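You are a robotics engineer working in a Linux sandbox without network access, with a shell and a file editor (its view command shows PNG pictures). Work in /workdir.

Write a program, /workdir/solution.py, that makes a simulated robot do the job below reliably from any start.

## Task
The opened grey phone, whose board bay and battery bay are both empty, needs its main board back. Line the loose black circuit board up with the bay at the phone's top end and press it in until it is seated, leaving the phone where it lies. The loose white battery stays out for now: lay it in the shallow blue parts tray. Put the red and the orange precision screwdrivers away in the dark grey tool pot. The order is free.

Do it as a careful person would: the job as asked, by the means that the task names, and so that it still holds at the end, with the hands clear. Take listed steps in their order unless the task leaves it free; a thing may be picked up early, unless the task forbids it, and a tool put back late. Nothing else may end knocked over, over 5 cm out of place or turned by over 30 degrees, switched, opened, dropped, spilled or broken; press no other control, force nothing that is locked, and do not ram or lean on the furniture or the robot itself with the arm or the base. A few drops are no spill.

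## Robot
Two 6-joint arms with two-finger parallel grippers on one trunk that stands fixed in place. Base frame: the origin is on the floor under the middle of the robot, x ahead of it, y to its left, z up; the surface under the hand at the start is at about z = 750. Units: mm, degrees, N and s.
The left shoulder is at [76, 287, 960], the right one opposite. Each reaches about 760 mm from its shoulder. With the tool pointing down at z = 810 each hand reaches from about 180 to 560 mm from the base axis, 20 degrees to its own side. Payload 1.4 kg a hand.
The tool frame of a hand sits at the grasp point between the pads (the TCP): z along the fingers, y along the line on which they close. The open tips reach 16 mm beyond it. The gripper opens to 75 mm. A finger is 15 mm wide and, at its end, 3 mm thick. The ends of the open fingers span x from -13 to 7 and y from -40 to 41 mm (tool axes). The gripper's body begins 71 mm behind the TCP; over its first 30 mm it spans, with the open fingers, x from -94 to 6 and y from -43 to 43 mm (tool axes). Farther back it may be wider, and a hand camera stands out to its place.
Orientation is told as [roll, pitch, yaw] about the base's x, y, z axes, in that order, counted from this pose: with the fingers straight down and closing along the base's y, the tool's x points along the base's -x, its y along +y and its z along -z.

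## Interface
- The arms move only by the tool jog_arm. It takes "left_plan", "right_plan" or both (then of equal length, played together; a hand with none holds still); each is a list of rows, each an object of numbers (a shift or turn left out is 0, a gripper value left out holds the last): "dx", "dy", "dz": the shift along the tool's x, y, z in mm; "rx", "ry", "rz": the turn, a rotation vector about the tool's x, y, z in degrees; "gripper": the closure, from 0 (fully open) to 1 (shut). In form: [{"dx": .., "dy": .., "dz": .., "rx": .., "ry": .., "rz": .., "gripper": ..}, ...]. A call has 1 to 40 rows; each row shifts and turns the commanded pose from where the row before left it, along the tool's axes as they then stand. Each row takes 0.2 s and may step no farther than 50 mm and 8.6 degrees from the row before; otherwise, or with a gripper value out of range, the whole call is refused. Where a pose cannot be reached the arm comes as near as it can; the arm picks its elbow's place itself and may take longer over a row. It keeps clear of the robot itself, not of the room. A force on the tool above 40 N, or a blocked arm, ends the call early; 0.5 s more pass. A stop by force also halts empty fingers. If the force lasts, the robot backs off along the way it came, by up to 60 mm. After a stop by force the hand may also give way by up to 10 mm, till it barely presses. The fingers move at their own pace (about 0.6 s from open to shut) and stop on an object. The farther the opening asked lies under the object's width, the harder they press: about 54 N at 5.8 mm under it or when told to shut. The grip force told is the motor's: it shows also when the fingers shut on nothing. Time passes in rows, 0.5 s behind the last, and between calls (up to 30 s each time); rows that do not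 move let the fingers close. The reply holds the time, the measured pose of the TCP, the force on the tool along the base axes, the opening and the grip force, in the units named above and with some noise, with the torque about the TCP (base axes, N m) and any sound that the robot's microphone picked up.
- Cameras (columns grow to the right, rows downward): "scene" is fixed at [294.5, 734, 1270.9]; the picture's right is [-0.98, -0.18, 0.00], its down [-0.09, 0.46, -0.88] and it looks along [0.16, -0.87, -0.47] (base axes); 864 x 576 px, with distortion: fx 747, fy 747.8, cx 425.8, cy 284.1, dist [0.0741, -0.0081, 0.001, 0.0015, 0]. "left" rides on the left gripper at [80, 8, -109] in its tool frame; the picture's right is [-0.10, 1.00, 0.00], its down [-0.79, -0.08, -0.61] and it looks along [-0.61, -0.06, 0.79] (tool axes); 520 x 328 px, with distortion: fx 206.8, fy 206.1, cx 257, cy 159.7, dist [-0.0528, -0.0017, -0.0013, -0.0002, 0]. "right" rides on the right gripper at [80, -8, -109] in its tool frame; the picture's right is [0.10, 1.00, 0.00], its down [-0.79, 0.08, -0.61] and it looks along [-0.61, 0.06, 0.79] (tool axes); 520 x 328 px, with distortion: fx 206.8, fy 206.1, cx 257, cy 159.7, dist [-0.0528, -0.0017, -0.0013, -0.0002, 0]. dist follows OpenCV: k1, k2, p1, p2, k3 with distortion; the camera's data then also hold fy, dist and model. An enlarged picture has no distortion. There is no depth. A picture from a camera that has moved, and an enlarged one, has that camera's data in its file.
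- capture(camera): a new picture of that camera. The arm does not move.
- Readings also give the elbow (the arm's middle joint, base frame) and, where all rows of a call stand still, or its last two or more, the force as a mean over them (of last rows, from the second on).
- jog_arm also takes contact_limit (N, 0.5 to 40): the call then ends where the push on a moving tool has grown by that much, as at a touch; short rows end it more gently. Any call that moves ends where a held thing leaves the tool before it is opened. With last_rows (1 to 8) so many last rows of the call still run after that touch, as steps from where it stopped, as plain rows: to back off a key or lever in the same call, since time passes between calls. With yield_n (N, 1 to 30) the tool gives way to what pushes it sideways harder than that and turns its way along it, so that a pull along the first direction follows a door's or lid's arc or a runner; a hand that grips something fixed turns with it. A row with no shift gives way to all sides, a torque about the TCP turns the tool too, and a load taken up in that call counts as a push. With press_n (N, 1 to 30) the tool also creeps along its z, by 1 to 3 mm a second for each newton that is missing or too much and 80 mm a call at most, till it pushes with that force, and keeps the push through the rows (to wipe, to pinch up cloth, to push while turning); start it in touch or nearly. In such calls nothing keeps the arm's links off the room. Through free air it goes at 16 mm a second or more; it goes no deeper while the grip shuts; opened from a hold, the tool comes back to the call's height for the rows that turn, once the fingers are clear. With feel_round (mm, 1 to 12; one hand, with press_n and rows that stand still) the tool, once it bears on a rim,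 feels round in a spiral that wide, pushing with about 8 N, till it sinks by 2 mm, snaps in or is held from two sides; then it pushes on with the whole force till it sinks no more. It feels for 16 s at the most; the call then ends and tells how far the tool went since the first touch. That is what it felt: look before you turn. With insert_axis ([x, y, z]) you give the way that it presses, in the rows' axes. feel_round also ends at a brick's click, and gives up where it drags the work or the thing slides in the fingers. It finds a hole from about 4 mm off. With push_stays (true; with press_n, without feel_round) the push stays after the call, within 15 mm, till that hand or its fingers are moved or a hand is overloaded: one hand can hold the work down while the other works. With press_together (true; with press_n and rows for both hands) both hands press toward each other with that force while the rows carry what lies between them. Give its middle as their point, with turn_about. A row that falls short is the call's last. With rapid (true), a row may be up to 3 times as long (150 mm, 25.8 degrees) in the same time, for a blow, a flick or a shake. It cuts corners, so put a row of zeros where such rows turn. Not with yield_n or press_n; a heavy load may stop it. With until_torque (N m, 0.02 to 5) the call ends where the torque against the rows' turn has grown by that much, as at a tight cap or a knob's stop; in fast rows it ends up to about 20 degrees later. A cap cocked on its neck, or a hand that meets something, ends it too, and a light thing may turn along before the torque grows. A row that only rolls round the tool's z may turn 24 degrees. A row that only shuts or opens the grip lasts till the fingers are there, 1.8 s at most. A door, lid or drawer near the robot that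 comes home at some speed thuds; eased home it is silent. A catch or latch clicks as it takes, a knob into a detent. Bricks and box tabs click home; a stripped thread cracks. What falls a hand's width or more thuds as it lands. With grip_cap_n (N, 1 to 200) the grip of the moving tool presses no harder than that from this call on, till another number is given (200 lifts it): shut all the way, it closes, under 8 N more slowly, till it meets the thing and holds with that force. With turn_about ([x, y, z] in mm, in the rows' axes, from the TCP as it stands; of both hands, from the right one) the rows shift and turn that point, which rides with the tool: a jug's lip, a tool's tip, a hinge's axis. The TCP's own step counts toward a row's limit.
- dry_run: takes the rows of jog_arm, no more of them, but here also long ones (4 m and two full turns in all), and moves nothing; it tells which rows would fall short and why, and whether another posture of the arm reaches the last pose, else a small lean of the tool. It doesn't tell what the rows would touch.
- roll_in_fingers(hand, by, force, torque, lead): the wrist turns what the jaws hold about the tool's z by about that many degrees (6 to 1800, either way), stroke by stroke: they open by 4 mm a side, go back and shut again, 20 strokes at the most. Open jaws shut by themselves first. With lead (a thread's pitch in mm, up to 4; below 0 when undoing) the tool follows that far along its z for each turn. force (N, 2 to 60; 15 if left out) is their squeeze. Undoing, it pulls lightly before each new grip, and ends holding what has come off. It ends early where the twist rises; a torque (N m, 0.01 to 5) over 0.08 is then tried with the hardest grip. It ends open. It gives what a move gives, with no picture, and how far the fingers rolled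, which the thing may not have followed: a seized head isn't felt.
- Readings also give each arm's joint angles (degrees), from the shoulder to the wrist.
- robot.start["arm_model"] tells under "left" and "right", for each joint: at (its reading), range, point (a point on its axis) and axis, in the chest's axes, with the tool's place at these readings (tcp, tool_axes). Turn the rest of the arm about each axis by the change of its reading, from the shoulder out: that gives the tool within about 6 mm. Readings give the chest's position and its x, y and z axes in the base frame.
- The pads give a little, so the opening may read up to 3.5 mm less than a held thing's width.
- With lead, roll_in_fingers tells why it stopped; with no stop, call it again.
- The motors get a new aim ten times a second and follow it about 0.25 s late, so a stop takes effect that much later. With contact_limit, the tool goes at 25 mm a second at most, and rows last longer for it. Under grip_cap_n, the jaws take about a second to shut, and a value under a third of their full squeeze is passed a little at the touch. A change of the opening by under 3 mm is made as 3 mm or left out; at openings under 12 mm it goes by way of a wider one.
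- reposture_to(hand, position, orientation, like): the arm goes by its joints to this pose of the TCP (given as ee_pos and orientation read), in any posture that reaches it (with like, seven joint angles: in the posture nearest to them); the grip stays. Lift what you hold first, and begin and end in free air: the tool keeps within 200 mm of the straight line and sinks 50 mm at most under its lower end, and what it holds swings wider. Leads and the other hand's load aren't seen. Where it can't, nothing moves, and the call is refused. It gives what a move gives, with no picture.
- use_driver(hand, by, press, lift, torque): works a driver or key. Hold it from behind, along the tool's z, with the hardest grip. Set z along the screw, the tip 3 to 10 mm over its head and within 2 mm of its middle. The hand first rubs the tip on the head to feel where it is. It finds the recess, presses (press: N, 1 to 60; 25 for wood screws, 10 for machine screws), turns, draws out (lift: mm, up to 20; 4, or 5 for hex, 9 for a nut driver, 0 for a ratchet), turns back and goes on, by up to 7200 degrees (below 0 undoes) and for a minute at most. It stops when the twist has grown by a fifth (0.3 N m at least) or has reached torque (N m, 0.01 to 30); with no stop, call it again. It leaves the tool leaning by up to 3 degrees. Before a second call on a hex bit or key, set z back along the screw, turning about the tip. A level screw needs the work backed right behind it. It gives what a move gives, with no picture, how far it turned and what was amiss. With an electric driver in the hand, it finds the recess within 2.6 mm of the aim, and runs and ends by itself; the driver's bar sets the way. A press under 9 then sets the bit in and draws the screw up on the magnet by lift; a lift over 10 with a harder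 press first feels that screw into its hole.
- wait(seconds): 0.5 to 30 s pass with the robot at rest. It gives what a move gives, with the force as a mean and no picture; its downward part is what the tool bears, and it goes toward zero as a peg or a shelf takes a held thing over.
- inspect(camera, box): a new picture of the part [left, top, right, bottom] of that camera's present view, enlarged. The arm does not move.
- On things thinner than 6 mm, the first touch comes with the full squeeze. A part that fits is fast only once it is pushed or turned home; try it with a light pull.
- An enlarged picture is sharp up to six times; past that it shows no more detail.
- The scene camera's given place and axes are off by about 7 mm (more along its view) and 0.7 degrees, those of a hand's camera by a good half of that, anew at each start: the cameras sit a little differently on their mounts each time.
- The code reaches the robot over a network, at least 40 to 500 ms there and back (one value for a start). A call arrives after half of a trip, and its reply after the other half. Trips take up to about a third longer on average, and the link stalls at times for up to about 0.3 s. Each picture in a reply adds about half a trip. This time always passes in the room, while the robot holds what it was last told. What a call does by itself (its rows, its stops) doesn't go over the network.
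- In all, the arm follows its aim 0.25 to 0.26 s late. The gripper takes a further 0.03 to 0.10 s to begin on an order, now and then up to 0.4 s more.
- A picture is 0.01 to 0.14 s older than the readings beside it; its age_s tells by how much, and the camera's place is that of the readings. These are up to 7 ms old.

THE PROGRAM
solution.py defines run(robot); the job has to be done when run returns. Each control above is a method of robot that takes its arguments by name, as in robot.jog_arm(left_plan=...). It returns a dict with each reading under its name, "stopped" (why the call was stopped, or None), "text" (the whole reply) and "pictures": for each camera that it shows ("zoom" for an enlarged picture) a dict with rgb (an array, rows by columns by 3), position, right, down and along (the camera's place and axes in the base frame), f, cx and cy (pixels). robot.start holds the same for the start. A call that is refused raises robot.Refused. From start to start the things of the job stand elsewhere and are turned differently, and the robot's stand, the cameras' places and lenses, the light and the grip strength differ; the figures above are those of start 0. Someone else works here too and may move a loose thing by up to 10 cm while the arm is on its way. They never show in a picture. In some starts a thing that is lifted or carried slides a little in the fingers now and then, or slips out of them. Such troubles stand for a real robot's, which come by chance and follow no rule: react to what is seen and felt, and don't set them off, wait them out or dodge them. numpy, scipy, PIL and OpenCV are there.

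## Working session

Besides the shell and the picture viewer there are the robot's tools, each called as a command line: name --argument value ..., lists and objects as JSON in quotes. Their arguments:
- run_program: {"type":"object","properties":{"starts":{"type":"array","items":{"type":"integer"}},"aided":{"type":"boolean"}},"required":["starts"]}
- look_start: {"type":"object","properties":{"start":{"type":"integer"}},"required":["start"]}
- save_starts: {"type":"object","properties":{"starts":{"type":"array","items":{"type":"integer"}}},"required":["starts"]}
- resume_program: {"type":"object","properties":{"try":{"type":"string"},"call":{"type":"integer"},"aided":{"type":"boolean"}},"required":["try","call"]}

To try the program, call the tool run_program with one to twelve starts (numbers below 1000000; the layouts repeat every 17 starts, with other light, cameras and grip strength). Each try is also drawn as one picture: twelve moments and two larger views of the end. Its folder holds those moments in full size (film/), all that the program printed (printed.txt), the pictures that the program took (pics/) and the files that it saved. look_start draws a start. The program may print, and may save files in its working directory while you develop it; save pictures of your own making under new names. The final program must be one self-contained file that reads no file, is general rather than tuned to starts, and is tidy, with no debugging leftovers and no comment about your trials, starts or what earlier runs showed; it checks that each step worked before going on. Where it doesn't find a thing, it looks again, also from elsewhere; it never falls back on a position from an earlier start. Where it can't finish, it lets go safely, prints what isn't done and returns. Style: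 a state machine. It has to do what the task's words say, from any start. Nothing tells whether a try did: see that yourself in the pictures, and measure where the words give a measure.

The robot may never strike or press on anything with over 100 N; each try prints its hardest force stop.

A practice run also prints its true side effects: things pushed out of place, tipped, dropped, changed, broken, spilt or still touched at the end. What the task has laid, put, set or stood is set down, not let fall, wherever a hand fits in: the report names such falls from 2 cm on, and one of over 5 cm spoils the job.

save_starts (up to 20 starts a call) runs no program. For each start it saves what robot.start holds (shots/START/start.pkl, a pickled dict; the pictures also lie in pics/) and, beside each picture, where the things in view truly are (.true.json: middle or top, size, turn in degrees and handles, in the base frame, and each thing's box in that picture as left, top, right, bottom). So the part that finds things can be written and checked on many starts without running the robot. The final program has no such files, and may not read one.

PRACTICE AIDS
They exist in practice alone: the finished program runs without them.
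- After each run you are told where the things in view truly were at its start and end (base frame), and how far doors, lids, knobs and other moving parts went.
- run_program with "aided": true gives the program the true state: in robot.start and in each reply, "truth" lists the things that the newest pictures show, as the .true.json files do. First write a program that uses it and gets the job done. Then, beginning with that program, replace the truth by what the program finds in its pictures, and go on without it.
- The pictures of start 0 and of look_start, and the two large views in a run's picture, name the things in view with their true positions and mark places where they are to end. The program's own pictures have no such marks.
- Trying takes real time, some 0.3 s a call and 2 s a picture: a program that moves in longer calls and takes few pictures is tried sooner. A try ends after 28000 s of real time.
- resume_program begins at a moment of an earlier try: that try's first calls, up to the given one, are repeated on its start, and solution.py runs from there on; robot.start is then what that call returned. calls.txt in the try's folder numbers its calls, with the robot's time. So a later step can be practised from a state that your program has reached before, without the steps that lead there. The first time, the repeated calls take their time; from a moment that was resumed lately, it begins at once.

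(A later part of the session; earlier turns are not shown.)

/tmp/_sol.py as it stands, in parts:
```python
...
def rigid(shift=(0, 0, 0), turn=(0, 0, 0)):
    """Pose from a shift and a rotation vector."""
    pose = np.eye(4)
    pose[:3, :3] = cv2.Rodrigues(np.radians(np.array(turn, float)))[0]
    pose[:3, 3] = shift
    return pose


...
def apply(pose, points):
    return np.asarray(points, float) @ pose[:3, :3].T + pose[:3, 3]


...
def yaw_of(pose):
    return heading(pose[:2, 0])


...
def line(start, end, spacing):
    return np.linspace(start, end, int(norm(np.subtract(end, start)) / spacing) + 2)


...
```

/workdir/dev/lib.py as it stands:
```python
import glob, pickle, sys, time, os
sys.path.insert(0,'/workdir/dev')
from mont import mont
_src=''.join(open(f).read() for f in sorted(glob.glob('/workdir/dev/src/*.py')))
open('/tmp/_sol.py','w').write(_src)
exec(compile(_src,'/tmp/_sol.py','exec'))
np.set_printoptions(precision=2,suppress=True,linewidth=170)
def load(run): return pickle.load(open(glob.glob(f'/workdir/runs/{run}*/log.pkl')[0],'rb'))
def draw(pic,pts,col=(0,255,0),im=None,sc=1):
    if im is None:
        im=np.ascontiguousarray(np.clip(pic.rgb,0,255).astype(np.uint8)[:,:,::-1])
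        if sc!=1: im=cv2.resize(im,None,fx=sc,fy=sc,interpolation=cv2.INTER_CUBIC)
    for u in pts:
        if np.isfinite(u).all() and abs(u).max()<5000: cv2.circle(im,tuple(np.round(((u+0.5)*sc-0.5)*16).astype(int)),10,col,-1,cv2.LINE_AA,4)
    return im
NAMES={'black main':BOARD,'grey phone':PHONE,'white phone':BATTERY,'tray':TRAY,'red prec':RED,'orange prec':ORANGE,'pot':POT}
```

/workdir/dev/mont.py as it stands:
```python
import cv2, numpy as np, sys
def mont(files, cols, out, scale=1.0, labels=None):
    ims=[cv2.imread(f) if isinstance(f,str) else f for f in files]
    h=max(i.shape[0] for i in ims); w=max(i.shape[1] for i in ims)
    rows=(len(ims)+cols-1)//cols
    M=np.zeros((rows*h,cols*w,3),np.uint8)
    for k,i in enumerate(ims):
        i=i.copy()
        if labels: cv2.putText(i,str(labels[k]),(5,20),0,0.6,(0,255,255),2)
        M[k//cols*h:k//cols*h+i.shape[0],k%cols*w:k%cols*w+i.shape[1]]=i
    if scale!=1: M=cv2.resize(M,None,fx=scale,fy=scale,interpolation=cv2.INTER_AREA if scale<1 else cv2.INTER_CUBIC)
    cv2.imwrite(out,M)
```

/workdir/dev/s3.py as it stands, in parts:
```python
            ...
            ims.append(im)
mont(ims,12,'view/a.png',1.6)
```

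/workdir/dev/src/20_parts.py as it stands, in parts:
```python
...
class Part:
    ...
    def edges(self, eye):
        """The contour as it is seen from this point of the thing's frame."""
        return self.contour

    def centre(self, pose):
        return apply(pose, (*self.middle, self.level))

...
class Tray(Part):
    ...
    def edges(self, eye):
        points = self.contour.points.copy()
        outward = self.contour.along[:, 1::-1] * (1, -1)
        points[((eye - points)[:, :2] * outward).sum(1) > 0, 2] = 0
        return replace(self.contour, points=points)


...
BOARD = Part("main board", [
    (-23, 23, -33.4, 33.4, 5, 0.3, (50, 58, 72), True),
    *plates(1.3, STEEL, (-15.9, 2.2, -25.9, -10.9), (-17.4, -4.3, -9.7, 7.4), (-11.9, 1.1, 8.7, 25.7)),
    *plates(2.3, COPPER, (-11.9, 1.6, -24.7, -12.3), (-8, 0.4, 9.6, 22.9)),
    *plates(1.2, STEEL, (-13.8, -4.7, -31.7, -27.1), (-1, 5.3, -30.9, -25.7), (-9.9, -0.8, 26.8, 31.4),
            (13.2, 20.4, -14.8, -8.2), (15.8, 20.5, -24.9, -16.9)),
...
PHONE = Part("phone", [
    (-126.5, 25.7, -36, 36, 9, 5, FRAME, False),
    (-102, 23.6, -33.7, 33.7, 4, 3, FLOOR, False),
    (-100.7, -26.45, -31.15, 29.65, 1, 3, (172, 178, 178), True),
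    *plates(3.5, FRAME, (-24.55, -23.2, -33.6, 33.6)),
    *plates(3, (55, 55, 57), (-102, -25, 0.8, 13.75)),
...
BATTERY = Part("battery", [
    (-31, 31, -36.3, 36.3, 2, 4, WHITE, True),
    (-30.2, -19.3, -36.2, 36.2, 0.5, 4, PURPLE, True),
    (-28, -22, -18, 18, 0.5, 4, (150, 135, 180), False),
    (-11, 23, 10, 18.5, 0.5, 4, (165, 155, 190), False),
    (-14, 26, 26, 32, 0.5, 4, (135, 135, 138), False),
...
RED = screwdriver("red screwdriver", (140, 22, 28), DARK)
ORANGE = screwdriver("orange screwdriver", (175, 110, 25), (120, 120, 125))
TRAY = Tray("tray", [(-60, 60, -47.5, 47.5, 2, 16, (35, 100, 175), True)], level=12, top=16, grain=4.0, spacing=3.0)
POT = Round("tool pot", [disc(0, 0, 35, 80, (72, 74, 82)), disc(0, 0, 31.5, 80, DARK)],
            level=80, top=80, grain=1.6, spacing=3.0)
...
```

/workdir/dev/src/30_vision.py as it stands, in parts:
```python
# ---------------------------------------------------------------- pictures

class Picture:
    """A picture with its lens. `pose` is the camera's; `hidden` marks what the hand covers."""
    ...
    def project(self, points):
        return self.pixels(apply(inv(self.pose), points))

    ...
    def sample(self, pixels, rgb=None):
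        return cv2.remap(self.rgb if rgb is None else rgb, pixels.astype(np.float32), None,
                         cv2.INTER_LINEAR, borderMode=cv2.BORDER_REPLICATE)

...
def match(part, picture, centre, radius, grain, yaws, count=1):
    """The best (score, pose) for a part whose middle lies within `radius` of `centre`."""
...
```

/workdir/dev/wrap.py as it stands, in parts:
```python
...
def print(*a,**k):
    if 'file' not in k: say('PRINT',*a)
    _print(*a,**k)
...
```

```bash
cd /workdir; wc -l runs/012_start17/dev.txt; head -130 runs/012_start17/dev.txt | cut -c1-200
```

```text
344 runs/012_start17/dev.txt
  1 SURVEY None
  4   fingers sup 0.93 sh 1.00 [-0.9  1.3  5.9]
  5    wide phone 0.53(272,-18) 0.33(182,-147) 0.33(236,416)
  6   sight l phone OK m 0.50 sup 0.95 sh 1.00 [337.7 -19.3 750.0 | 0.0 0.0 -2.5]err [ 5.3 13. ] true [282, -30, 753] y-90 t0
  6    wide main board 0.78(483,110) 0.46(463,-79) 0.38(477,70)
  7   sight l main board OK m 0.78 sup 0.85 sh 1.00 [475.4 106.4 750.0 | 0.0 0.0 -2.6]err [ 6.4 -3.6] true [469, 110, 752] y-90 t0
  7    wide battery 0.66(469,-148) 0.54(191,-73) 0.49(531,41)
  8   sight l battery OK m 0.51 sup 0.88 sh 0.97 [479.2 -160.4 750.0 | 0.0 0.0 -2.4]err [ -0.8 -11.4] true [480, -149, 752] y0 t0
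  8    wide tray 0.37(305,-249) 0.00(89,98) 0.00(65,-5)
  9   sight l tray NO m 0.91 sup 0.23 sh 0.99 [ 305.1 -249.2  762. ]
  9    wide red screwdriver 0.87(361,194) 0.46(311,192) 0.44(533,368)
 10   sight l red screwdriver NO m 0.90 sup 0.40 sh 1.00 [361.1 194.8 754.5]
 11   sight l red screwdriver NO m 0.81 sup 0.42 sh 0.92 [311.1 192.8 754.5]
 12   sight l red screwdriver NO m 0.42 sup 0.31 sh 0.91 [533.1 368.8 754.5]
 12    wide orange screwdriver 0.61(465,-83) 0.61(361,194) 0.53(591,-1)
 13   sight l orange screwdriver OK m 0.80 sup 0.61 sh 0.94 [471.8 -136.1 750.0 | 0.0 0.0 95.5]err [  2.9 -14.4] true [464, -71, 755] y-8 t85
 13    wide tool pot 0.43(561,196) 0.23(487,106) 0.21(553,100)
 14   sight l tool pot OK m 0.47 sup 0.75 sh 0.75 [557.4 200.9 750.0 | 0.0 0.0 1.2]err [  8.4 -17.1] true [549, 218, 790] y36 t0
 14   bottle None 
 17   fingers sup 0.97 sh 1.00 [-1.   3.2  9.7]
 18    wide tray 0.63(320,-277) 0.16(244,-269) 0.11(572,-529)
 19   sight r tray NO m 0.62 sup 0.48 sh 1.00 [ 320.8 -277.5  762. ]
 20   sight r tray NO m 0.43 sup 0.00 sh 1.00 [ 244.8 -269.5  762. ]
 20    wide red screwdriver 0.58(474,-65) 0.51(332,216) 0.42(520,-405)
 21   sight r red screwdriver OK m 0.62 sup 0.47 sh 1.00 [480.2 -114.2 750.0 | 0.0 0.0 96.0]err [ 125.9 -269.4] true [349, 206, 754] y-90 t88
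 21   bottle [639.1 440.6 750.0 | 0.0 0.0 0.0] err [51.1 61.6] true [588, 379, 1061] y-50 t0
 24    wide tray 0.55(956,516) 0.06(920,584) 0.05(880,512)
 25   sight l tray NO m 0.57 sup 0.00 sh 1.00 [956.5 516.4 762. ]
 28    wide tray 0.34(727,-332) 0.23(795,-296) 0.17(607,-532)
 29   sight r tray NO m 0.34 sup 0.06 sh 1.00 [ 727.8 -332.3  762. ]
 30   sight r tray NO m 0.30 sup 0.18 sh 0.80 [ 795.8 -296.3  762. ]
 31   sight r tray NO m 0.05 None [ 607.8 -532.3  762. ]
 31 LOCATE main board
 31 APPROACH main board
 31   plan ('left', Grasp(cost=0.7, along=0, yaw=0, lean=7, roll=0, width=64.5, opening=75.0), 'None')
 35   sight l main board OK m 0.75 sup 0.96 sh 1.00 [474.1 103.1 750.0 | 0.0 0.0 -1.7]err [ 5.1 -6.9] true [469, 110, 752] y-90 t0
 35 TAKE main board
 37   sight l main board OK m 0.75 sup 0.88 sh 1.00 [472.1 103.6 750.0 | 0.0 0.0 -1.8]err [ 3.1 -6.4] true [469, 110, 752] y-90 t0
 42   touch [-1.1  2.7 -1.2] [2.0, -0.7, 5.7]
 45   hand True m 0.61 sup 0.86 sh 0.91 w 64.2 [1.3 0.2 0.6 | 0.2 -0.7 -0.1] err [ 3.5 -4.9] true [464, 113, 776] y-90 t1
 45 LINE_UP main board
 47   sight l phone OK m 0.38 sup 0.99 sh 0.67 [332.3 -35.4 750.0 | 0.0 0.0 -2.0]err [-0.1 -3.7] true [282, -30, 753] y-90 t0
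 49   bay [-1.1 2.1 23.9 | 0.5 0.1 -0.2] sup 0.85 sh 0.91 ph sup 0.99 sh 0.56 (array([-1.,  2., 22.]), 0.0, 1, [772.0, 778.0])
 60   bay [-0.3 -0.3 9.3 | 0.3 -0.0 -0.1] sup 0.80 sh 0.91 ph sup 0.99 sh 0.50 (array([-1.,  0.,  7.]), 0.0, 1, [758.0, 763.0])
 60   release [332.9 -35.3 775.2 | -0.1 -6.0 -2.2] 64.2
 62 CHECK_BAY main board
 63   bay [0.8 -0.5 5.4 | -0.2 -0.5 -0.1] sup 0.76 sh 1.00 ph sup 0.99 sh 0.43 (array([0., 0., 3.]), 0.0, 0, [754.0, 759.0])
 63 PRESS main board
 67   touch [-0.2  1.  -0.4] [1.8, -3.0, 5.0]
 75    !! ['heard: snap'] [-0.9, 2.5, 28.0]
 79   bay [0.7 -0.6 4.0 | -0.4 -0.6 -0.1] sup 0.73 sh 1.00 ph sup 0.99 sh 0.47 (array([0., 0., 2.]), 0.0, 0, [753.0, 757.0])
 79 LOCATE red screwdriver
 79 APPROACH red screwdriver
 79   plan None
 79 FETCH red screwdriver
 82   sight r red screwdriver OK m 0.62 sup 0.75 sh 1.00 [466.6 -111.4 750.0 | 0.0 0.0 94.3]err [ 113.8 -266.6] true [349, 206, 754] y-90 t88
 88   touch [-1.6 -0.6  0.3] [2.4, 2.3, 6.2]
105   sight r red screwdriver OK m 0.59 sup 0.86 sh 1.00 [470.3 -110.1 750.0 | 0.0 0.0 144.7]err [  79.7 -286.6] true [349, 206, 754] y-90 t88
105 APPROACH red screwdriver
105   plan ('right', Grasp(cost=0.5, along=59, yaw=0, lean=0, roll=0, width=7.0, opening=26.0), 'None')
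108   sight r red screwdriver OK m 0.60 sup 0.61 sh 1.00 [462.7 -111.2 750.0 | 0.0 0.0 140.8]err [  74.1 -285. ] true [349, 206, 754] y-90 t88
108 TAKE red screwdriver
111   sight r red screwdriver OK m 0.59 sup 0.62 sh 1.00 [461.4 -110.9 750.0 | 0.0 0.0 141.5]err [  72.5 -285.1] true [349, 206, 754] y-90 t88
117   touch [-0.5  0.3  1.8] [-2.5, -2.4, 7.0]
120   hand True m 0.56 sup 0.66 sh 0.75 w 5.5 [-1.7 1.8 -0.7 | 0.1 2.5 -1.9] err [  75.9 -283.1] true [349, 206, 754] y-90 t88
120 STAND_IN_POT red screwdriver
122   sight r tool pot NO m 0.15 None [557.4 200.9 830. ]
122 PRINT stand_in_pot: the tool pot is not where it was
122 RECOVER red screwdriver
129   touch [-3.1  0.7  1.6] [0.6, 0.6, 6.4]
129   release [411.2 -72.7 767.6 | 0.1 -0.2 141.5] 5.7
133   sight r red screwdriver OK m 0.60 sup 0.62 sh 1.00 [462.6 -110.2 750.0 | 0.0 0.0 147.4]err [  70.6 -288.7] true [349, 206, 754] y-90 t88
133 PRINT recover: a pose was out of reach
133 LOCATE red screwdriver
136    wide tool pot 0.24(477,111) 0.22(543,105) 0.21(193,-124)
137   sight l tool pot NO m 0.14 None [477.2 111.1 830. ]
138   sight l tool pot NO m 0.13 None [543.2 105.1 830. ]
139   sight l tool pot NO m 0.14 None [ 193.2 -124.9  830. ]
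142    wide tool pot 0.24(301,-251) 0.23(483,-85) 0.21(539,-137)
143   sight r tool pot NO m 0.19 sup 0.16 sh 0.93 [ 301.7 -252.   830. ]
144   sight r tool pot NO m 0.15 None [483.7 -86.  830. ]
145   sight r tool pot NO m 0.13 None [ 539.7 -138.   830. ]
148    wide tool pot 0.57(605,281) 0.29(539,343) 0.23(845,363)
149   sight l tool pot OK m 0.51 sup 0.93 sh 1.00 [598.0 283.1 750.0 | 0.0 0.0 2.9]err [-0.  -6.9] true [598, 290, 790] y36 t0
149 APPROACH red screwdriver
149   plan ('right', Grasp(cost=0.5, along=59, yaw=0, lean=0, roll=0, width=7.0, opening=26.0), '[449.9 12.1 750.0 | 0.0 0.0 147.4]')
153   sight r red screwdriver OK m 0.60 sup 0.60 sh 1.00 [461.8 -110.4 750.0 | 0.0 0.0 147.0]err [  70.  -288.6] true [349, 206, 754] y-90 t88
153 TAKE red screwdriver
156   sight r red screwdriver OK m 0.58 sup 0.65 sh 0.92 [460.4 -112.0 750.0 | 0.0 0.0 145.6]err [  69.3 -289.2] true [349, 206, 754] y-90 t88
162   touch [-13.   -5.6   0.5] [0.0, 1.6, 14.6]
163 PRINT take: the red screwdriver is not in the fingers
163 RECOVER red screwdriver
164   release [399.6 -80.9 766.1 | -2.1 0.4 146.4] 0.5
168   sight r red screwdriver OK m 0.61 sup 0.67 sh 1.00 [460.1 -118.4 750.0 | 0.0 0.0 145.7]err [  69.  -295.7] true [349, 206, 754] y-90 t88
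168 LOCATE red screwdriver
168 APPROACH red screwdriver
168   plan ('right', Grasp(cost=0.5, along=59, yaw=0, lean=0, roll=0, width=7.0, opening=26.0), '[449.0 10.8 750.0 | 0.0 0.0 145.7]')
171   sight r red screwdriver OK m 0.60 sup 0.61 sh 1.00 [459.1 -118.6 750.0 | 0.0 0.0 147.1]err [  67.2 -296.9] true [349, 206, 754] y-90 t88
171 TAKE red screwdriver
174   sight r red screwdriver OK m 0.59 sup 0.64 sh 0.91 [457.9 -115.0 750.0 | 0.0 0.0 148.2]err [  65.5 -294.1] true [349, 206, 754] y-90 t88
180   touch [-8.1 -7.1  0.4] [-3.5, -1.5, 14.9]
183   hand True m 0.57 sup 0.69 sh 0.80 w 5.5 [-3.9 -3.1 -0.8 | -0.0 1.8 3.1] err [  52.4 -308. ] true [349, 206, 754] y-90 t88
183 LAY_NEARER red screwdriver
192   touch [-11.6  -7.    2.1] [3.4, 4.5, 11.8]
192   release [387.7 37.7 768.1 | -2.3 0.1 145.8] 5.5
195   sight r red screwdriver OK m 0.62 sup 0.52 sh 1.00 [374.3 30.2 750.0 | 0.0 0.0 -19.3]err [  73.5 -192.6] true [349, 206, 754] y-90 t88
195 APPROACH red screwdriver
195   plan ('left', Grasp(cost=0.5, along=59, yaw=0, lean=0, roll=0, width=7.0, opening=26.0), 'None')
199   sight l red screwdriver OK m 0.60 sup 0.53 sh 1.00 [450.9 -14.9 750.0 | 0.0 0.0 159.2]err [  54.3 -202.8] true [349, 206, 754] y-90 t88
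199 APPROACH red screwdriver
199   plan ('left', Grasp(cost=0.6400000000000001, along=23, yaw=180, lean=0, roll=-8, width=7.0, opening=24.0), 'None')
202   sight l red screwdriver OK m 0.60 sup 0.59 sh 1.00 [383.2 12.1 750.0 | 0.0 0.0 -19.8]err [  82.2 -211.1] true [349, 206, 754] y-90 t88
202 APPROACH red screwdriver
202   plan ('left', Grasp(cost=1.2, along=59, yaw=0, lean=7, roll=0, width=7.0, opening=26.0), 'None')
205   sight l red screwdriver OK m 0.60 sup 0.55 sh 1.00 [382.8 9.9 750.0 | 0.0 0.0 -19.8]err [  81.8 -213.3] true [349, 206, 754] y-90 t88
205 TAKE red screwdriver
208   sight l red screwdriver OK m 0.59 sup 0.51 sh 1.00 [381.9 10.2 750.0 | 0.0 0.0 -19.6]err [  81.  -212.9] true [349, 206, 754] y-90 t88
213   touch [ 1.3  0.7 -1.1] [-8.8, 6.7, 4.8]
216   hand True m 0.60 sup 0.65 sh 0.88 w 9.1 [0.1 2.7 -0.1 | 0.0 0.5 -3.5] err [  81.1 -213.7] true [349, 206, 754] y-90 t88
216 STAND_IN_POT red screwdriver
218   sight l tool pot OK m 0.43 sup 0.86 sh 0.75 [599.9 286.2 750.0 | 0.0 0.0 -0.0]err [ 1.9 -3.8] true [598, 290, 790] y36 t0
219   hand True m 0.42 sup 0.50 sh 0.87 w 9.1 [-3.3 1.6 0.6 | 0.0 -2.3 -0.2] err [203.6  72.7] true [349, 206, 754] y-90 t88
224   release [609.1 279.0 841.4 | -0.2 -72.4 -1.4] 9.1
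227 CHECK_POT red screwdriver
230   sight l tool pot OK m 0.32 sup 0.82 sh 1.00 [601.3 285.5 750.0 | 0.0 0.0 1.3]err [ 2.3 -3.5] true [599, 289, 790] y37 t0
231   shows False
233    wide red screwdriver 0.85(320,198) 0.50(516,384) 0.48(370,200)
234   sight l red screwdriver OK m 0.88 sup 0.48 sh 1.00 [371.6 204.7 750.0 | -0.0 -0.0 -174.3]err [-28.2  -6.4] true [349, 206, 754] y-90 t88
234 PRINT check_pot: the red screwdriver lies outside the pot
234 RECOVER red screwdriver
```

```bash
cd /workdir; cat >> dev/lib.py <<'E'
PARTS={p.name:p for p in (BOARD,PHONE,BATTERY,TRAY,RED,ORANGE,POT)}
def picof(entry):
    n,k,r=entry; d=list(r['pictures'].values())[0]; pic=Picture(d)
    if 'pose' in k: pic.pose=k['pose']; pic.hidden=np.unpackbits(k['hidden'])[:pic.hidden.size].reshape(pic.hidden.shape)
    return pic
E
cat > dev/sh.py <<'E'
from lib import *
# usage: sh.py run cols scale idx...   (idx = the number printed in dev.txt)
L=load(sys.argv[1]); ims=[];lab=[]
for i in map(int,sys.argv[4:]):
    j=i-1
    while not L[j][2].get('pictures'): j-=1
    pic=picof(L[j]); k=L[j][1]; im=draw(pic,[])
    if 'thing' in k and k.get('found') is not None and not os.environ.get('RAW'):
        part=PARTS[k['thing']]; im=draw(pic,pic.project(apply(k['found'],part.edges((inv(k['found'])@pic.pose)[:3,3]).points)),im=im)
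    ims.append(im); lab.append(i)
mont(ims,int(sys.argv[2]),'view/a.png',float(sys.argv[3]),lab)
E
python3 dev/sh.py 012_start17 3 1 9 19 10 21 105 195 199 234 231
```

```text
(no output)
```

View /workdir/view/a.png

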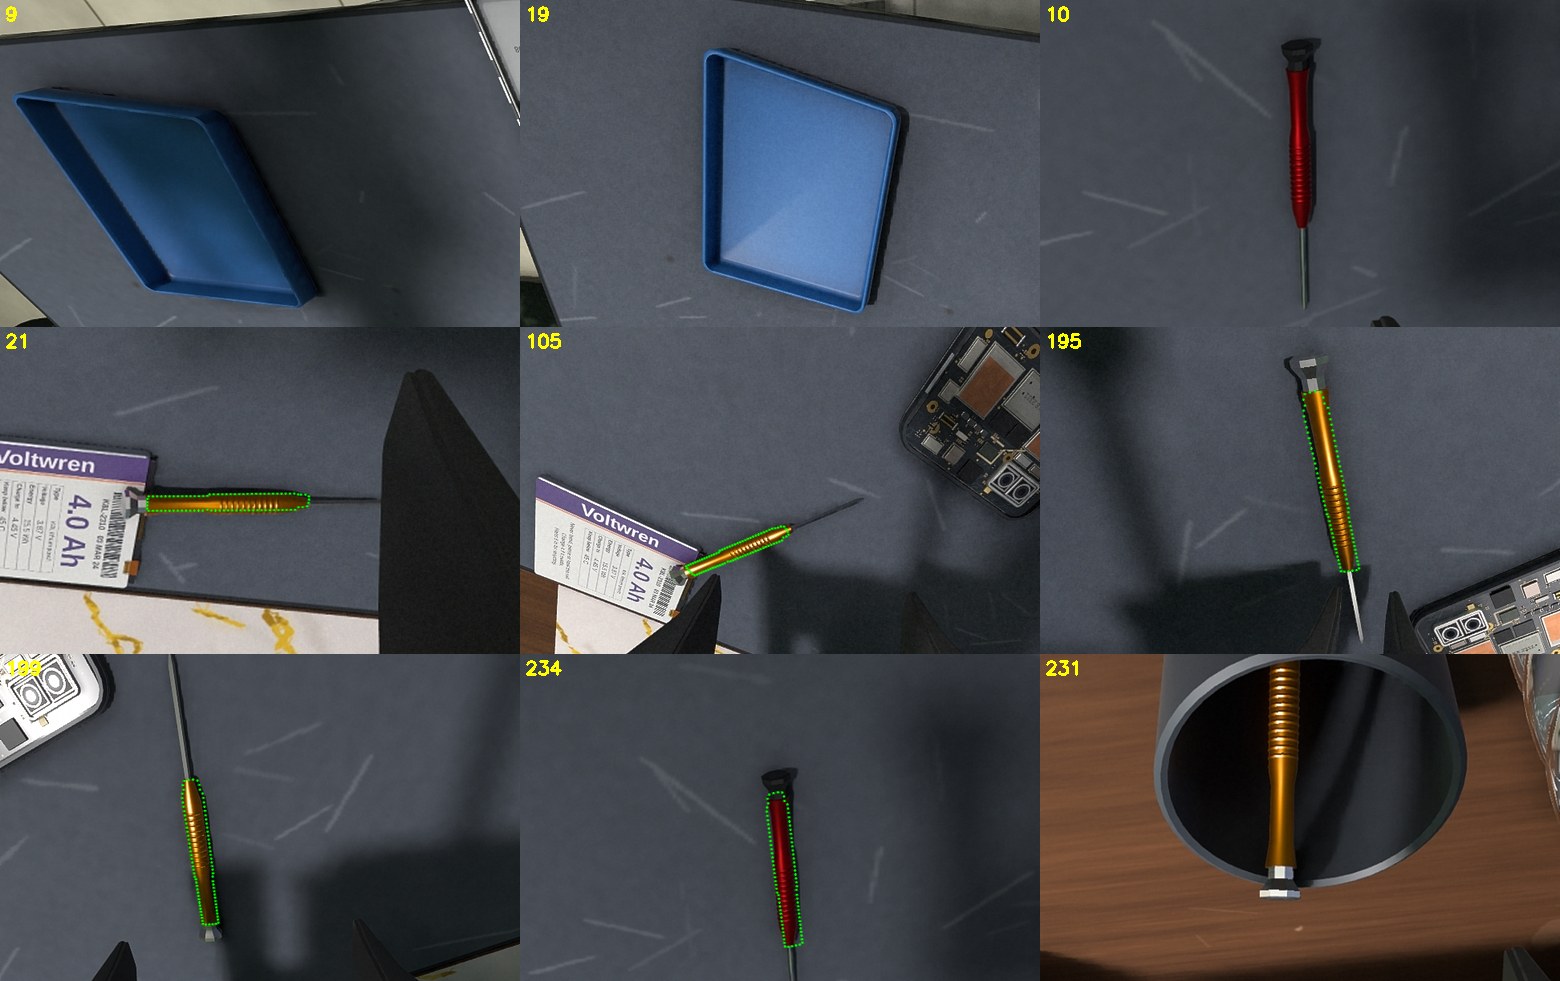

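```bash
cd /workdir; cat > dev/s5.py <<'E'
from lib import *
L=load('012_start17')
def rect(pic,pose,xs,ys,h,g):
    x,y=np.meshgrid(np.arange(*xs,g),np.arange(*ys,g)); pts=apply(pose,np.stack([x,y,x*0+h],-1))
    im=pic.sample(pic.project(pts))[:,:,::-1].clip(0,255).astype(np.uint8).copy()
    for v in range(int(np.ceil(xs[0]/10))*10,xs[1],10): c=int((v-xs[0])/g); cv2.line(im,(c,0),(c,8),(0,255,255)); cv2.putText(im,str(v),(c-8,20),0,0.3,(0,255,255))
    for v in range(int(np.ceil(ys[0]/5))*5,ys[1],5): c=int((v-ys[0])/g); cv2.line(im,(0,c),(8 if v%10 else 14,c),(0,255,255))
    return im
ims=[]
for i in(19,9):
    pic=picof(L[i-1]); s,p=match(TRAY,pic,TRAY.centre(L[i-1][1]['guess'])[:2],15,1.5,np.arange(0,180,2))[0]; print(s,p[:2,3],yaw_of(p))
    for h in(16,0): ims.append(rect(pic,p,(-80,80),(-65,65),h,0.42))
mont(ims,4,'/tmp/a.png'); ims=[]
for i,f in((195,1),(199,1),(234,1),(21,0)):
    pic=picof(L[i-1]); p=L[i-1][1]['found']
    if f: p=p@rigid((75.3,0,0),(0,0,180))
    ims.append(rect(pic,p,(-10,112),(-12,12),4,0.16))
mont(ims,2,'/tmp/b.png')
a,b=cv2.imread('/tmp/a.png'),cv2.imread('/tmp/b.png'); w=min(a.shape[1],b.shape[1]); cv2.imwrite('view/a.png',np.vstack([a[:,:w],b[:,:w]]))
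E
python3 dev/s5.py
```

```text
0.6074010729789734 [ 322.32 -275.98] 166.0
0.8810983300209045 [ 315.61 -283.67] 166.0
```

View /workdir/view/a.png

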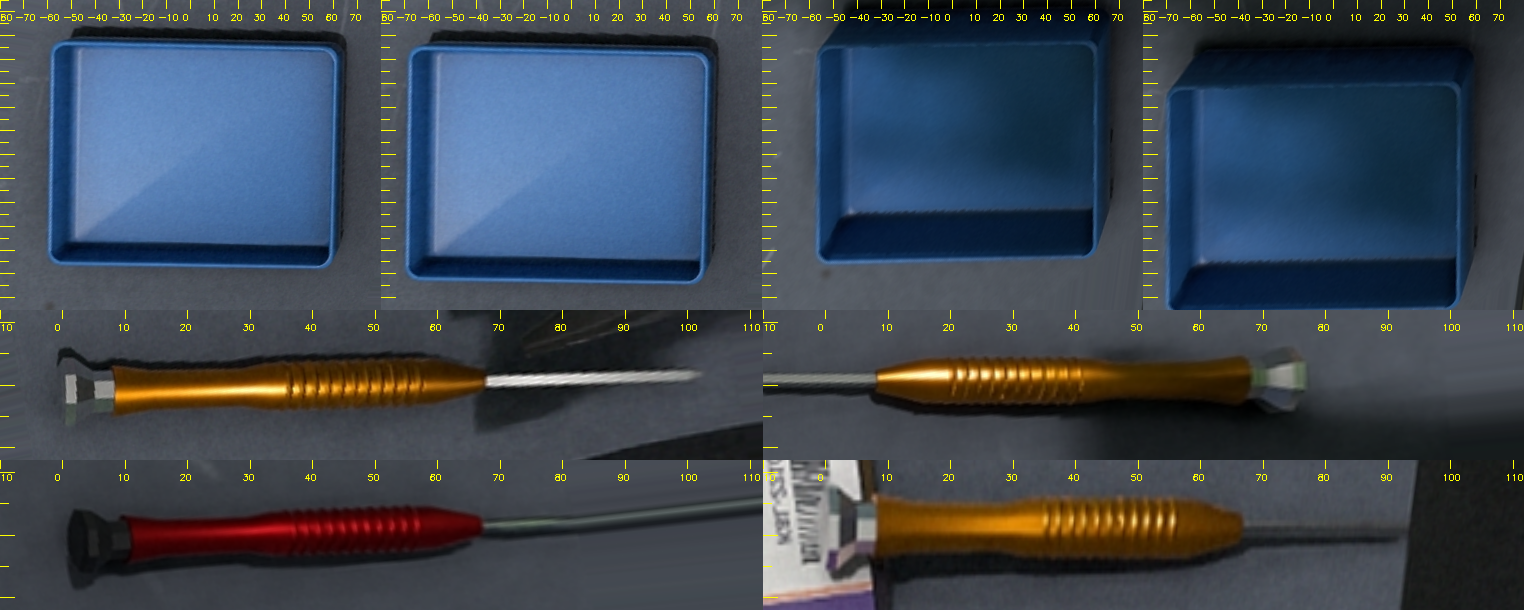

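```bash
cd /workdir; cat > dev/j.py <<'E'
from lib import *
L=load(sys.argv[1]); side=sys.argv[2]
for i in range(int(sys.argv[3]),int(sys.argv[4])):
    n,k,r=L[i]
    if n=='jog_arm':
        rows=k.get(side+'_plan',[]); print(i,len(rows),'t%.0f'%r['clock'],r[side+'_ee_pos'],np.delete(r[side+'_joint angles'],2),r[side+'_wrist_force'],r[side+'_grip_width'],'sum',np.array([sum(x.get(c,0) for x in rows) for c in('dx','dy','dz','rx','ry','rz')]).round(1))
E
python3 dev/j.py 012_start17 right 153 163; grep -n -A2 -B3 "!!" runs/012_start17/dev.txt | cut -c1-250 | tail -32; grep -B12 "take: the battery is not" runs/012_start17/dev.txt | cut -c1-200
```

```text
153 2 t216 [404.0, -78.8, 789.7] [  38.5   37.   100.7   41.2   89.6 -109. ] [-0.9, -2.0, 1.2] 26.5 sum [0 0 0 0 0 0]
154 3 t217 [398.6, -82.7, 769.1] [  38.6   39.5  101.9   39.    89.7 -108.2] [-3.9, -2.8, 1.8] 26.5 sum [-1.9  7.9 22.3 -1.6 -0.3  1.2]
156 1 t219 [398.4, -81.8, 768.6] [  38.7   39.8  101.6   38.9   89.8 -106.9] [0.5, -0.2, 3.3] 26.5 sum [2.  1.  5.5 0.  0.2 1.2]
157 1 t220 [399.4, -83.9, 768.2] [  38.4   39.8  101.6   39.    89.8 -107. ] [-3.6, -1.5, 6.2] 26.5 sum [ 2.6  1.1  0.9 -0.2  0.  -0.1]
158 1 t221 [399.5, -84.1, 768.3] [  38.4   39.8  101.6   39.    89.8 -107. ] [-3.5, -0.7, 4.4] 26.5 sum [ 1.3  0.5  0.3 -0.1  0.1 -0.1]
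159 1 t222 [399.6, -84.4, 768.2] [  38.3   39.8  101.6   39.    89.8 -107.2] [-4.6, -0.8, 6.0] 26.5 sum [ 1.2  0.4  0.1 -0.1  0.1 -0.1]
160 6 t224 [399.7, -84.2, 767.2] [  38.4   40.1  101.4   39.1   90.  -107.6] [-6.8, -2.0, 14.3] 26.3 sum [ 0.9  0.2 15.6 -0.   0.1  0. ]
161 1 t225 [397.7, -83.6, 766.5] [  38.5   38.6  104.4   35.5   89.7 -107.5] [0.0, 1.6, 14.6] 26.3 sum [-17.1  22.    9.1  -2.3  -2.6  -0.3]
162 2 t226 [399.6, -80.9, 766.1] [  38.7   38.7  104.5   34.7   89.8 -107.7] [-0.9, 0.9, 14.4] 0.5 sum [0 0 0 0 0 0]
47- 63   bay [0.8 -0.5 5.4 | -0.2 -0.5 -0.1] sup 0.76 sh 1.00 ph sup 0.99 sh 0.43 (array([0., 0., 3.]), 0.0, 0, [754.0, 759.0])
48- 63 PRESS main board
49- 67   touch [-0.2  1.  -0.4] [1.8, -3.0, 5.0]
50: 75    !! ['heard: snap'] [-0.9, 2.5, 28.0]
51- 79   bay [0.7 -0.6 4.0 | -0.4 -0.6 -0.1] sup 0.73 sh 1.00 ph sup 0.99 sh 0.47 (array([0., 0., 2.]), 0.0, 0, [753.0, 757.0])
52- 79 LOCATE red screwdriver
--
203-328   plan ('right', Grasp(cost=0.0, along=0, yaw=90, lean=0, roll=0, width=61.5, opening=75.0), 'None')
204-331   sight r battery OK m 0.61 sup 0.88 sh 1.00 [474.1 -144.7 750.0 | 0.0 0.0 -1.7]err [-11.9  -2.7] true [486, -142, 752] y0 t0
205-331 TAKE battery
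206:332    !! ['stopped in row 2 (right hand): the force on the tool passed its limit at 40 N (the readings are from after the stop); the commanded pose is now the measured one'] [0.2, -0.7, 1.1]
207-332 PRINT take: stopped in row 2 (right hand): the force on the tool passed its limit at 40 N (the readings are from after the stop); the commanded pose is now the measured one
208-332 RECOVER battery
302   sight r tray NO m 0.35 sup 0.09 sh 0.63 [ 711.4 -316.5  762. ]
303   sight r tray NO m 0.25 sup 0.16 sh 0.61 [ 783.4 -228.5  762. ]
306    wide tray 0.53(885,432) 0.01(857,360) 0.00(449,672)
307   sight l tray NO m 0.56 sup 0.07 sh 1.00 [886.  432.7 762. ]
310    wide tray 0.80(334,-288) 0.31(726,-340) 0.19(410,-300)
311   sight r tray OK m 0.82 sup 0.85 sh 0.75 [328.4 -290.0 750.0 | 0.0 0.0 168.1]err [ 8.4 -5. ] true [320, -285, 758] y-11 t0
311 APPROACH battery
311   plan ('right', Grasp(cost=0.0, along=0, yaw=90, lean=0, roll=0, width=61.5, opening=75.0), 'None')
314   sight r battery OK m 0.62 sup 0.92 sh 0.92 [469.5 -149.3 750.0 | 0.0 0.0 -3.4]err [-11.5  -0.3] true [481, -149, 752] y-2 t0
314 TAKE battery
316   sight r battery OK m 0.57 sup 0.88 sh 0.88 [471.8 -144.5 750.0 | 0.0 0.0 -3.4]err [-12.2   0.5] true [484, -145, 752] y-2 t0
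322   touch [-10.9  -8.6   2.2] [4.0, 1.4, 13.0]
323 PRINT take: the battery is not in the fingers
```

```bash
cd /workdir; cat > dev/c.py <<'E'
from lib import *
L=load(sys.argv[1]); side=sys.argv[2]; last=None; prev=None
for i,(n,k,r) in enumerate(L[:int(sys.argv[4])]):
    if n=='jog_arm': last=r
    if 'tool' in k and k['camera']==side and i>=int(sys.argv[3]) and k.get('found') is not None:
        print(i+1,k['thing'],'told',last[side+'_ee_pos'],'corr',(k['tool'][:3,3]-last[side+'_ee_pos']).round(1),'found',k['found'][:3,3].round(1))
E
python3 dev/c.py 012_start17 right 0 340; sed -n '/^323/,/^345/p' runs/012_start17/dev.txt | cut -c1-180;  python3 dev/j.py 012_start17 right 326 333
```

```text
21 red screwdriver told [280.2, -148.3, 998.7] corr [0. 0. 0.] found [ 480.2 -114.2  750. ]
82 red screwdriver told [490.1, -57.8, 793.0] corr [ 0.  0. -0.] found [ 466.6 -111.4  750. ]
105 red screwdriver told [410.7, -57.0, 810.6] corr [ 0.  0. -0.] found [ 470.3 -110.1  750. ]
108 red screwdriver told [419.2, -74.7, 807.8] corr [0. 0. 0.] found [ 462.7 -111.2  750. ]
111 red screwdriver told [414.0, -74.6, 781.7] corr [ 0. -0.  0.] found [ 461.4 -110.9  750. ]
120 red screwdriver told [416.4, -70.4, 797.7] corr [ 0. -0.  0.] found [ 464.  -110.   780.8]
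133 red screwdriver told [401.4, -80.9, 804.0] corr [ 0. -0.  0.] found [ 462.6 -110.2  750. ]
153 red screwdriver told [403.6, -79.2, 789.6] corr [ 0. -0.  0.] found [ 461.8 -110.4  750. ]
156 red screwdriver told [398.6, -82.7, 769.1] corr [ 0. -0.  0.] found [ 460.4 -112.   750. ]
168 red screwdriver told [393.3, -85.1, 800.2] corr [-0.  0. -0.] found [ 460.1 -118.4  750. ]
171 red screwdriver told [401.9, -96.5, 787.2] corr [ 0.  0. -0.] found [ 459.1 -118.6  750. ]
174 red screwdriver told [400.0, -90.2, 768.8] corr [ 0.  0. -0.] found [ 457.9 -115.   750. ]
183 red screwdriver told [389.5, -95.9, 780.6] corr [ 0.  0. -0.] found [ 446.6 -126.1  765.1]
195 red screwdriver told [377.8, 22.8, 791.6] corr [ 0. -0.  0.] found [374.3  30.2 750. ]
311 tray told [331.0, -337.8, 956.6] corr [0. 0. 0.] found [ 328.4 -290.   750. ]
314 battery told [468.1, -161.8, 786.4] corr [-0. -0.  0.] found [ 469.5 -149.3  750. ]
316 battery told [470.7, -147.7, 770.1] corr [-9.6 -5.3  1.3] found [ 471.8 -144.5  750. ]
328 battery told [437.4, -143.8, 774.1] corr [-9.6 -5.8  3.1] found [ 476.4 -145.6  750. ]
331 battery told [480.4, -138.6, 776.2] corr [-10.2  -5.8   1.9] found [ 474.1 -144.7  750. ]
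336 battery told [478.8, -136.6, 815.1] corr [-10.6  -6.3   1.3] found [ 472.9 -144.9  750. ]
339 battery told [483.2, -135.8, 804.4] corr [-11.1  -6.7   1.2] found [ 472.3 -146.3  750. ]
323 PRINT take: the battery is not in the fingers
323 RECOVER battery
324   release [449.9 -151.4 769.8 | 0.2 1.9 87.0] 0.0
325 PRINT recover: a pose was out of reach
325 LOCATE battery
325 APPROACH battery
325   plan ('right', Grasp(cost=0.0, along=0, yaw=90, lean=0, roll=0, width=61.5, opening=75.0), 'None')
328   sight r battery OK m 0.47 sup 0.98 sh 0.86 [476.4 -145.6 750.0 | 0.0 0.0 -1.7]err [-9.6 -3.6] true [486, -142, 752] y0 t0
328 APPROACH battery
328   plan ('right', Grasp(cost=0.0, along=0, yaw=90, lean=0, roll=0, width=61.5, opening=75.0), 'None')
331   sight r battery OK m 0.61 sup 0.88 sh 1.00 [474.1 -144.7 750.0 | 0.0 0.0 -1.7]err [-11.9  -2.7] true [486, -142, 752] y0 t0
331 TAKE battery
332    !! ['stopped in row 2 (right hand): the force on the tool passed its limit at 40 N (the readings are from after the stop); the commanded pose is now the measured one'] [0.2,
332 PRINT take: stopped in row 2 (right hand): the force on the tool passed its limit at 40 N (the readings are from after the stop); the commanded pose is now the measured one
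332 RECOVER battery
336   sight r battery OK m 0.70 sup 0.96 sh 1.00 [472.9 -144.9 750.0 | 0.0 0.0 -1.8]err [-13.1  -2.9] true [486, -142, 752] y0 t0
336 LOCATE battery
336 APPROACH battery
336   plan ('right', Grasp(cost=0.0, along=0, yaw=90, lean=0, roll=0, width=61.5, opening=75.0), 'None')
339   sight r battery OK m 0.70 sup 0.96 sh 1.00 [472.3 -146.3 750.0 | 0.0 0.0 -2.1]err [-13.7  -4.3] true [486, -142, 752] y0 t0
339 TAKE battery
341   sight r battery OK m 0.66 sup 0.92 sh 1.00 [471.9 -145.0 750.0 | 0.0 0.0 -2.1]err [-14.1  -3. ] true [486, -142, 752] y0 t0
347   touch [0.2 2.8 2.3] [-1.8, -1.7, 5.5]
350   hand True m 0.59 sup 0.78 sh 0.80 w 61.1 [-0.5 -0.4 -2.3 | -0.5 -0.1 0.3] err [-14.3  -1.3] true [481, -144, 778] y0 t1
350 LAY_IN_TRAY battery
352   sight r tray NO m 0.41 sup 0.00 sh 0.51 [ 328.4 -290.   762. ]
352 PRINT lay_in_tray: the tray is not where it was
352 RECOVER battery
358   touch [-1.   1.   0.1] [6.1, 2.9, 4.7]
358   release [471.5 -142.6 768.4 | 0.4 -0.7 87.7] 61.1
363   sight r battery OK m 0.73 sup 0.89 sh 1.00 [470.4 -146.6 750.0 | 0.0 0.0 -1.8]err [-13.6  -4.6] true [484, -142, 752] y0 t0
363 LOCATE red screwdriver
366    wide red screwdriver 0.87(345,201) 0.50(519,381) 0.46(295,199)
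367   sight l red screwdriver NO m 0.89 sup 0.40 sh 1.00 [346.  201.5 754.5]
368   sight l red screwdriver NO m 0.49 sup 0.29 sh 0.98 [520.  381.5 754.5]
369   sight l red screwdriver OK m 0.82 sup 0.46 sh 0.92 [363.9 204.1 750.0 | -0.0 -0.0 -174.2]err [-35.8  -7.1] true [349, 206, 754] y-90 t88
369 APPROACH red screwdriver
369   plan ('left', Grasp(cost=0.0, along=23, yaw=180, lean=0, roll=0, width=7.0, opening=26.0), 'None')
372   sight l red screwdriver NO m 0.88 sup 0.42 sh 1.00 [313.2 198.9 754.5]
372 PRINT approach: the red screwdriver is not where it was
372 RECOVER red screwdriver
375 LOCATE red screwdriver
377    wide red screwdriver 0.86(346,201) 0.50(518,383) 0.49(296,199)
378   sight l red screwdriver NO m 0.89 sup 0.39 sh 1.00 [346.6 201.4 754.5]
379   sight l red screwdriver NO m 0.47 sup 0.30 sh 0.89 [518.6 383.4 754.5]
380   sight l red screwdriver NO m 0.82 sup 0.45 sh 0.92 [296.6 199.4 754.5]
383    wide red screwdriver 0.87(339,189) 0.46(289,187) 0.45(501,-368)
384   sight r red screwdriver OK m 0.91 sup 0.54 sh 1.00 [293.5 191.7 750.0 | 0.0 0.0 0.3]err [ -4.5 -14. ] true [349, 206, 754] y-90 t88
384 APPROACH red screwdriver
384   plan ('left', Grasp(cost=0.5, along=59, yaw=0, lean=0, roll=0, width=7.0, opening=26.0), 'None')
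388   sight l red screwdriver NO m 0.88 sup 0.41 sh 1.00 [344.5 192.  754.5]
388 PRINT approach: the red screwdriver is not where it was
388 RECOVER red screwdriver
391 LOCATE red screwdriver
393    wide red screwdriver 0.87(320,198) 0.50(518,382) 0.50(370,200)
394   sight l red screwdriver OK m 0.88 sup 0.48 sh 1.00 [371.4 204.5 750.0 | -0.0 -0.0 -174.4]err [-28.4  -6.5] true [349, 206, 754] y-90 t88
394 APPROACH red screwdriver
394   plan ('left', Grasp(cost=0.0, along=23, yaw=180, lean=0, roll=0, width=7.0, opening=26.0), 'None')
397   sight l red screwdriver NO m 0.88 sup 0.44 sh 1.00 [320.6 199.5 754.5]
397 PRINT approach: the red screwdriver is not where it was
397 RECOVER red screwdriver
400 LOCATE orange screwdriver
400 APPROACH orange screwdriver
400   plan None
400 FETCH orange screwdriver
400 PRINT fetch: the orange screwdriver can't be reached
400 RECOVER orange screwdriver
404   sight l orange screwdriver OK m 0.73 sup 0.47 sh 1.00 [754.8 301.3 750.0 | -0.0 -0.0 -177.3]err [103.8  14.8] true [600, 284, 796] y68 t36
404 LOCATE orange screwdriver
404 APPROACH orange screwdriver
404   plan None
404 FETCH orange screwdriver
404 PRINT fetch: the orange screwdriver can't be reached
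404 RECOVER orange screwdriver
407   sight l orange screwdriver OK m 0.75 sup 0.51 sh 1.00 [755.5 301.3 750.0 | -0.0 -0.0 -177.5]err [104.5  15. ] true [600, 284, 796] y68 t36
407 LOCATE orange screwdriver
407 APPROACH orange screwdriver
407   plan None
407 FETCH orange screwdriver
407 PRINT fetch: the orange screwdriver can't be reached
407 RECOVER orange screwdriver
410   sight l orange screwdriver OK m 0.76 sup 0.49 sh 1.00 [755.3 301.5 750.0 | -0.0 -0.0 -177.5]err [104.3  15.2] true [600, 284, 796] y68 t36
410 LOCATE battery
412    wide tray 0.36(308,-245) 0.00(72,46) 0.00(-15,94)
413   sight l tray NO m 0.90 sup 0.44 sh 0.96 [ 308.9 -245.5  762. ]
416    wide tray 0.60(301,-294) 0.15(225,-286) 0.13(457,-538)
417   sight r tray NO m 0.60 sup 0.51 sh 1.00 [ 301.1 -294.6  762. ]
418   sight r tray NO m 0.43 sup 0.07 sh 1.00 [ 225.1 -286.6  762. ]
419   sight r tray NO m 0.14 None [ 457.1 -538.6  762. ]
422    wide tray 0.50(914,522) 0.34(990,514) 0.11(878,590)
423   sight l tray NO m 0.57 sup 0.05 sh 1.00 [914.2 522.1 762. ]
424   sight l tray NO m 0.43 sup 0.09 sh 1.00 [990.2 514.1 762. ]
427    wide tray 0.35(685,-341) 0.21(757,-313) 0.16(481,-533)
428   sight r tray NO m 0.36 sup 0.08 sh 1.00 [ 685.8 -341.6  762. ]
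429   sight r tray NO m 0.35 sup 0.06 sh 0.92 [ 757.8 -313.6  762. ]
430   sight r tray NO m 0.12 None [ 481.8 -533.6  762. ]
433    wide tray 0.79(322,-284) 0.13(398,-296) 0.10(266,-232)
434   sight l tray NO m 0.80 sup 0.48 sh 0.82 [ 322.9 -284.8  762. ]
435   sight l tray NO m 0.65 sup 0.00 sh 0.61 [ 398.9 -296.8  762. ]
438    wide tray 0.17(726,-253) 0.09(802,-257) 0.03(646,-269)
439   sight r tray NO m 0.33 sup 0.07 sh 0.67 [ 726.6 -253.2  762. ]
442    wide tray 0.56(885,433) 0.02(857,361) 0.00(721,497)
443   sight l tray NO m 0.56 sup 0.07 sh 1.00 [885.4 433.4 762. ]
446    wide tray 0.49(325,-292) 0.31(673,-348) 0.16(741,-312)
447   sight r tray NO m 0.53 sup 0.00 sh 0.67 [ 325.7 -292.7  762. ]
448   sight r tray NO m 0.34 sup 0.06 sh 1.00 [ 673.7 -348.7  762. ]
449   sight r tray NO m 0.32 sup 0.20 sh 1.00 [ 741.7 -312.7  762. ]
449 PRINT locate: the tray is not to be seen
449 RECOVER battery
452   sight r battery OK m 0.64 sup 0.97 sh 1.00 [489.7 -152.6 750.0 | 0.0 0.0 -2.7]err [  5.7 -10.6] true [484, -142, 752] y0 t0
452 LOCATE red screwdriver
455    wide red screwdriver 0.86(346,201) 0.51(520,381) 0.47(296,199)
456   sight l red screwdriver NO m 0.90 sup 0.40 sh 1.00 [346.4 202.  754.5]
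457   sight l red screwdriver NO m 0.49 sup 0.29 sh 0.98 [520.4 382.  754.5]
458   sight l red screwdriver NO m 0.82 sup 0.42 sh 1.00 [296.4 200.  754.5]
461    wide red screwdriver 0.88(359,201) 0.49(309,199) 0.45(513,-382)
462   sight r red screwdriver NO m 0.90 sup 0.41 sh 1.00 [359.1 201.2 754.5]
463   sight r red screwdriver OK m 0.89 sup 0.64 sh 1.00 [379.4 197.4 750.0 | 0.0 0.0 177.1]err [-20.6  -6. ] true [349, 206, 754] y-90 t88
463 APPROACH red screwdriver
463   plan ('left', Grasp(cost=0.0, along=23, yaw=180, lean=0, roll=0, width=7.0, opening=26.0), 'None')
467   sight l red screwdriver NO m 0.88 sup 0.41 sh 1.00 [328.4 200.  754.5]
467 PRINT approach: the red screwdriver is not where it was
467 RECOVER red screwdriver
470 LOCATE orange screwdriver
470 APPROACH orange screwdriver
470   plan None
470 FETCH orange screwdriver
470 PRINT fetch: the orange screwdriver can't be reached
470 RECOVER orange screwdriver
474   sight l orange screwdriver OK m 0.39 sup 0.47 sh 1.00 [672.6 256.2 750.0 | 0.0 0.0 5.0]err [123.4 -23.4] true [600, 284, 796] y68 t36
474 LOCATE battery
476    wide tray 0.36(308,-247) 0.00(240,-103) 0.00(452,-35)
477   sight l tray NO m 0.90 sup 0.46 sh 0.97 [ 308.3 -247.8  762. ]
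480    wide tray 0.60(309,-293) 0.17(233,-285) 0.13(477,-525)
481   sight r tray OK m 0.58 sup 0.63 sh 1.00 [308.5 -290.9 750.0 | 0.0 0.0 166.0]err [-11.5  -5.9] true [320, -285, 758] y-11 t0
481 APPROACH battery
481   plan ('right', Grasp(cost=0.0, along=0, yaw=90, lean=0, roll=0, width=61.5, opening=75.0), 'None')
484   sight r battery OK m 0.66 sup 0.85 sh 1.00 [475.1 -143.5 750.0 | 0.0 0.0 -2.5]err [-8.9 -1.5] true [484, -142, 752] y0 t0
484 TAKE battery
486   sight r battery OK m 0.66 sup 0.81 sh 1.00 [474.2 -140.8 750.0 | 0.0 0.0 -2.5]err [-9.8  1.2] true [484, -142, 752] y0 t0
492   touch [ 0.7  0.5 -0.1] [-4.9, -2.0, 6.0]
495   hand True m 0.59 sup 0.79 sh 0.80 w 61.4 [-0.5 -0.4 -1.9 | 0.5 -0.7 0.1] err [-11.1   0. ] true [486, -142, 777] y1 t0
495 LAY_IN_TRAY battery
497   sight r tray NO m 0.34 sup 0.00 sh 0.75 [ 308.5 -290.9  762. ]
497 PRINT lay_in_tray: the tray is not where it was
497 RECOVER battery
503   touch [-0.7 -0.1  0.4] [-1.0, 0.1, 4.7]
503   release [474.3 -139.2 768.3 | 0.9 0.4 87.0] 61.4
508   sight r battery OK m 0.71 sup 0.95 sh 1.00 [473.8 -145.4 750.0 | 0.0 0.0 -3.0]err [-11.2  -3.4] true [485, -142, 752] y0 t0
508 FINISH battery
509 PRINT the red screwdriver is not in the pot; the orange screwdriver is not in the pot; the battery is not in the tray
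326 2 t483 [437.4, -143.8, 774.1] [ 27.3  51.4  79.   55.1  88.7 -59.8] [-4.5, 0.5, 7.8] 74.4 sum [0 0 0 0 0 0]
328 6 t485 [480.4, -138.6, 776.2] [ 26.   51.2  78.   47.3  89.8 -63.3] [-0.8, 0.3, 1.6] 74.9 sum [  8.2 -14.1 -13.5   2.5   0.9  -1.9]
329 2 t486 [480.4, -138.6, 776.2] [ 26.   51.2  78.   47.3  89.8 -63.4] [-1.2, 0.7, 0.4] 74.9 sum [0 0 0 0 0 0]
331 3 t488 [479.7, -137.1, 768.5] [ 26.   51.6  79.   45.5  89.4 -63.2] [0.2, -0.7, 1.1] 74.9 sum [-2.6  9.6 28.1 -1.7 -1.5  1.8]
332 1 t489 [479.6, -137.0, 768.5] [ 26.   51.7  79.   45.5  89.4 -63.2] [0.0, 0.7, 0.4] 74.9 sum [0 0 0 0 0 0]
```

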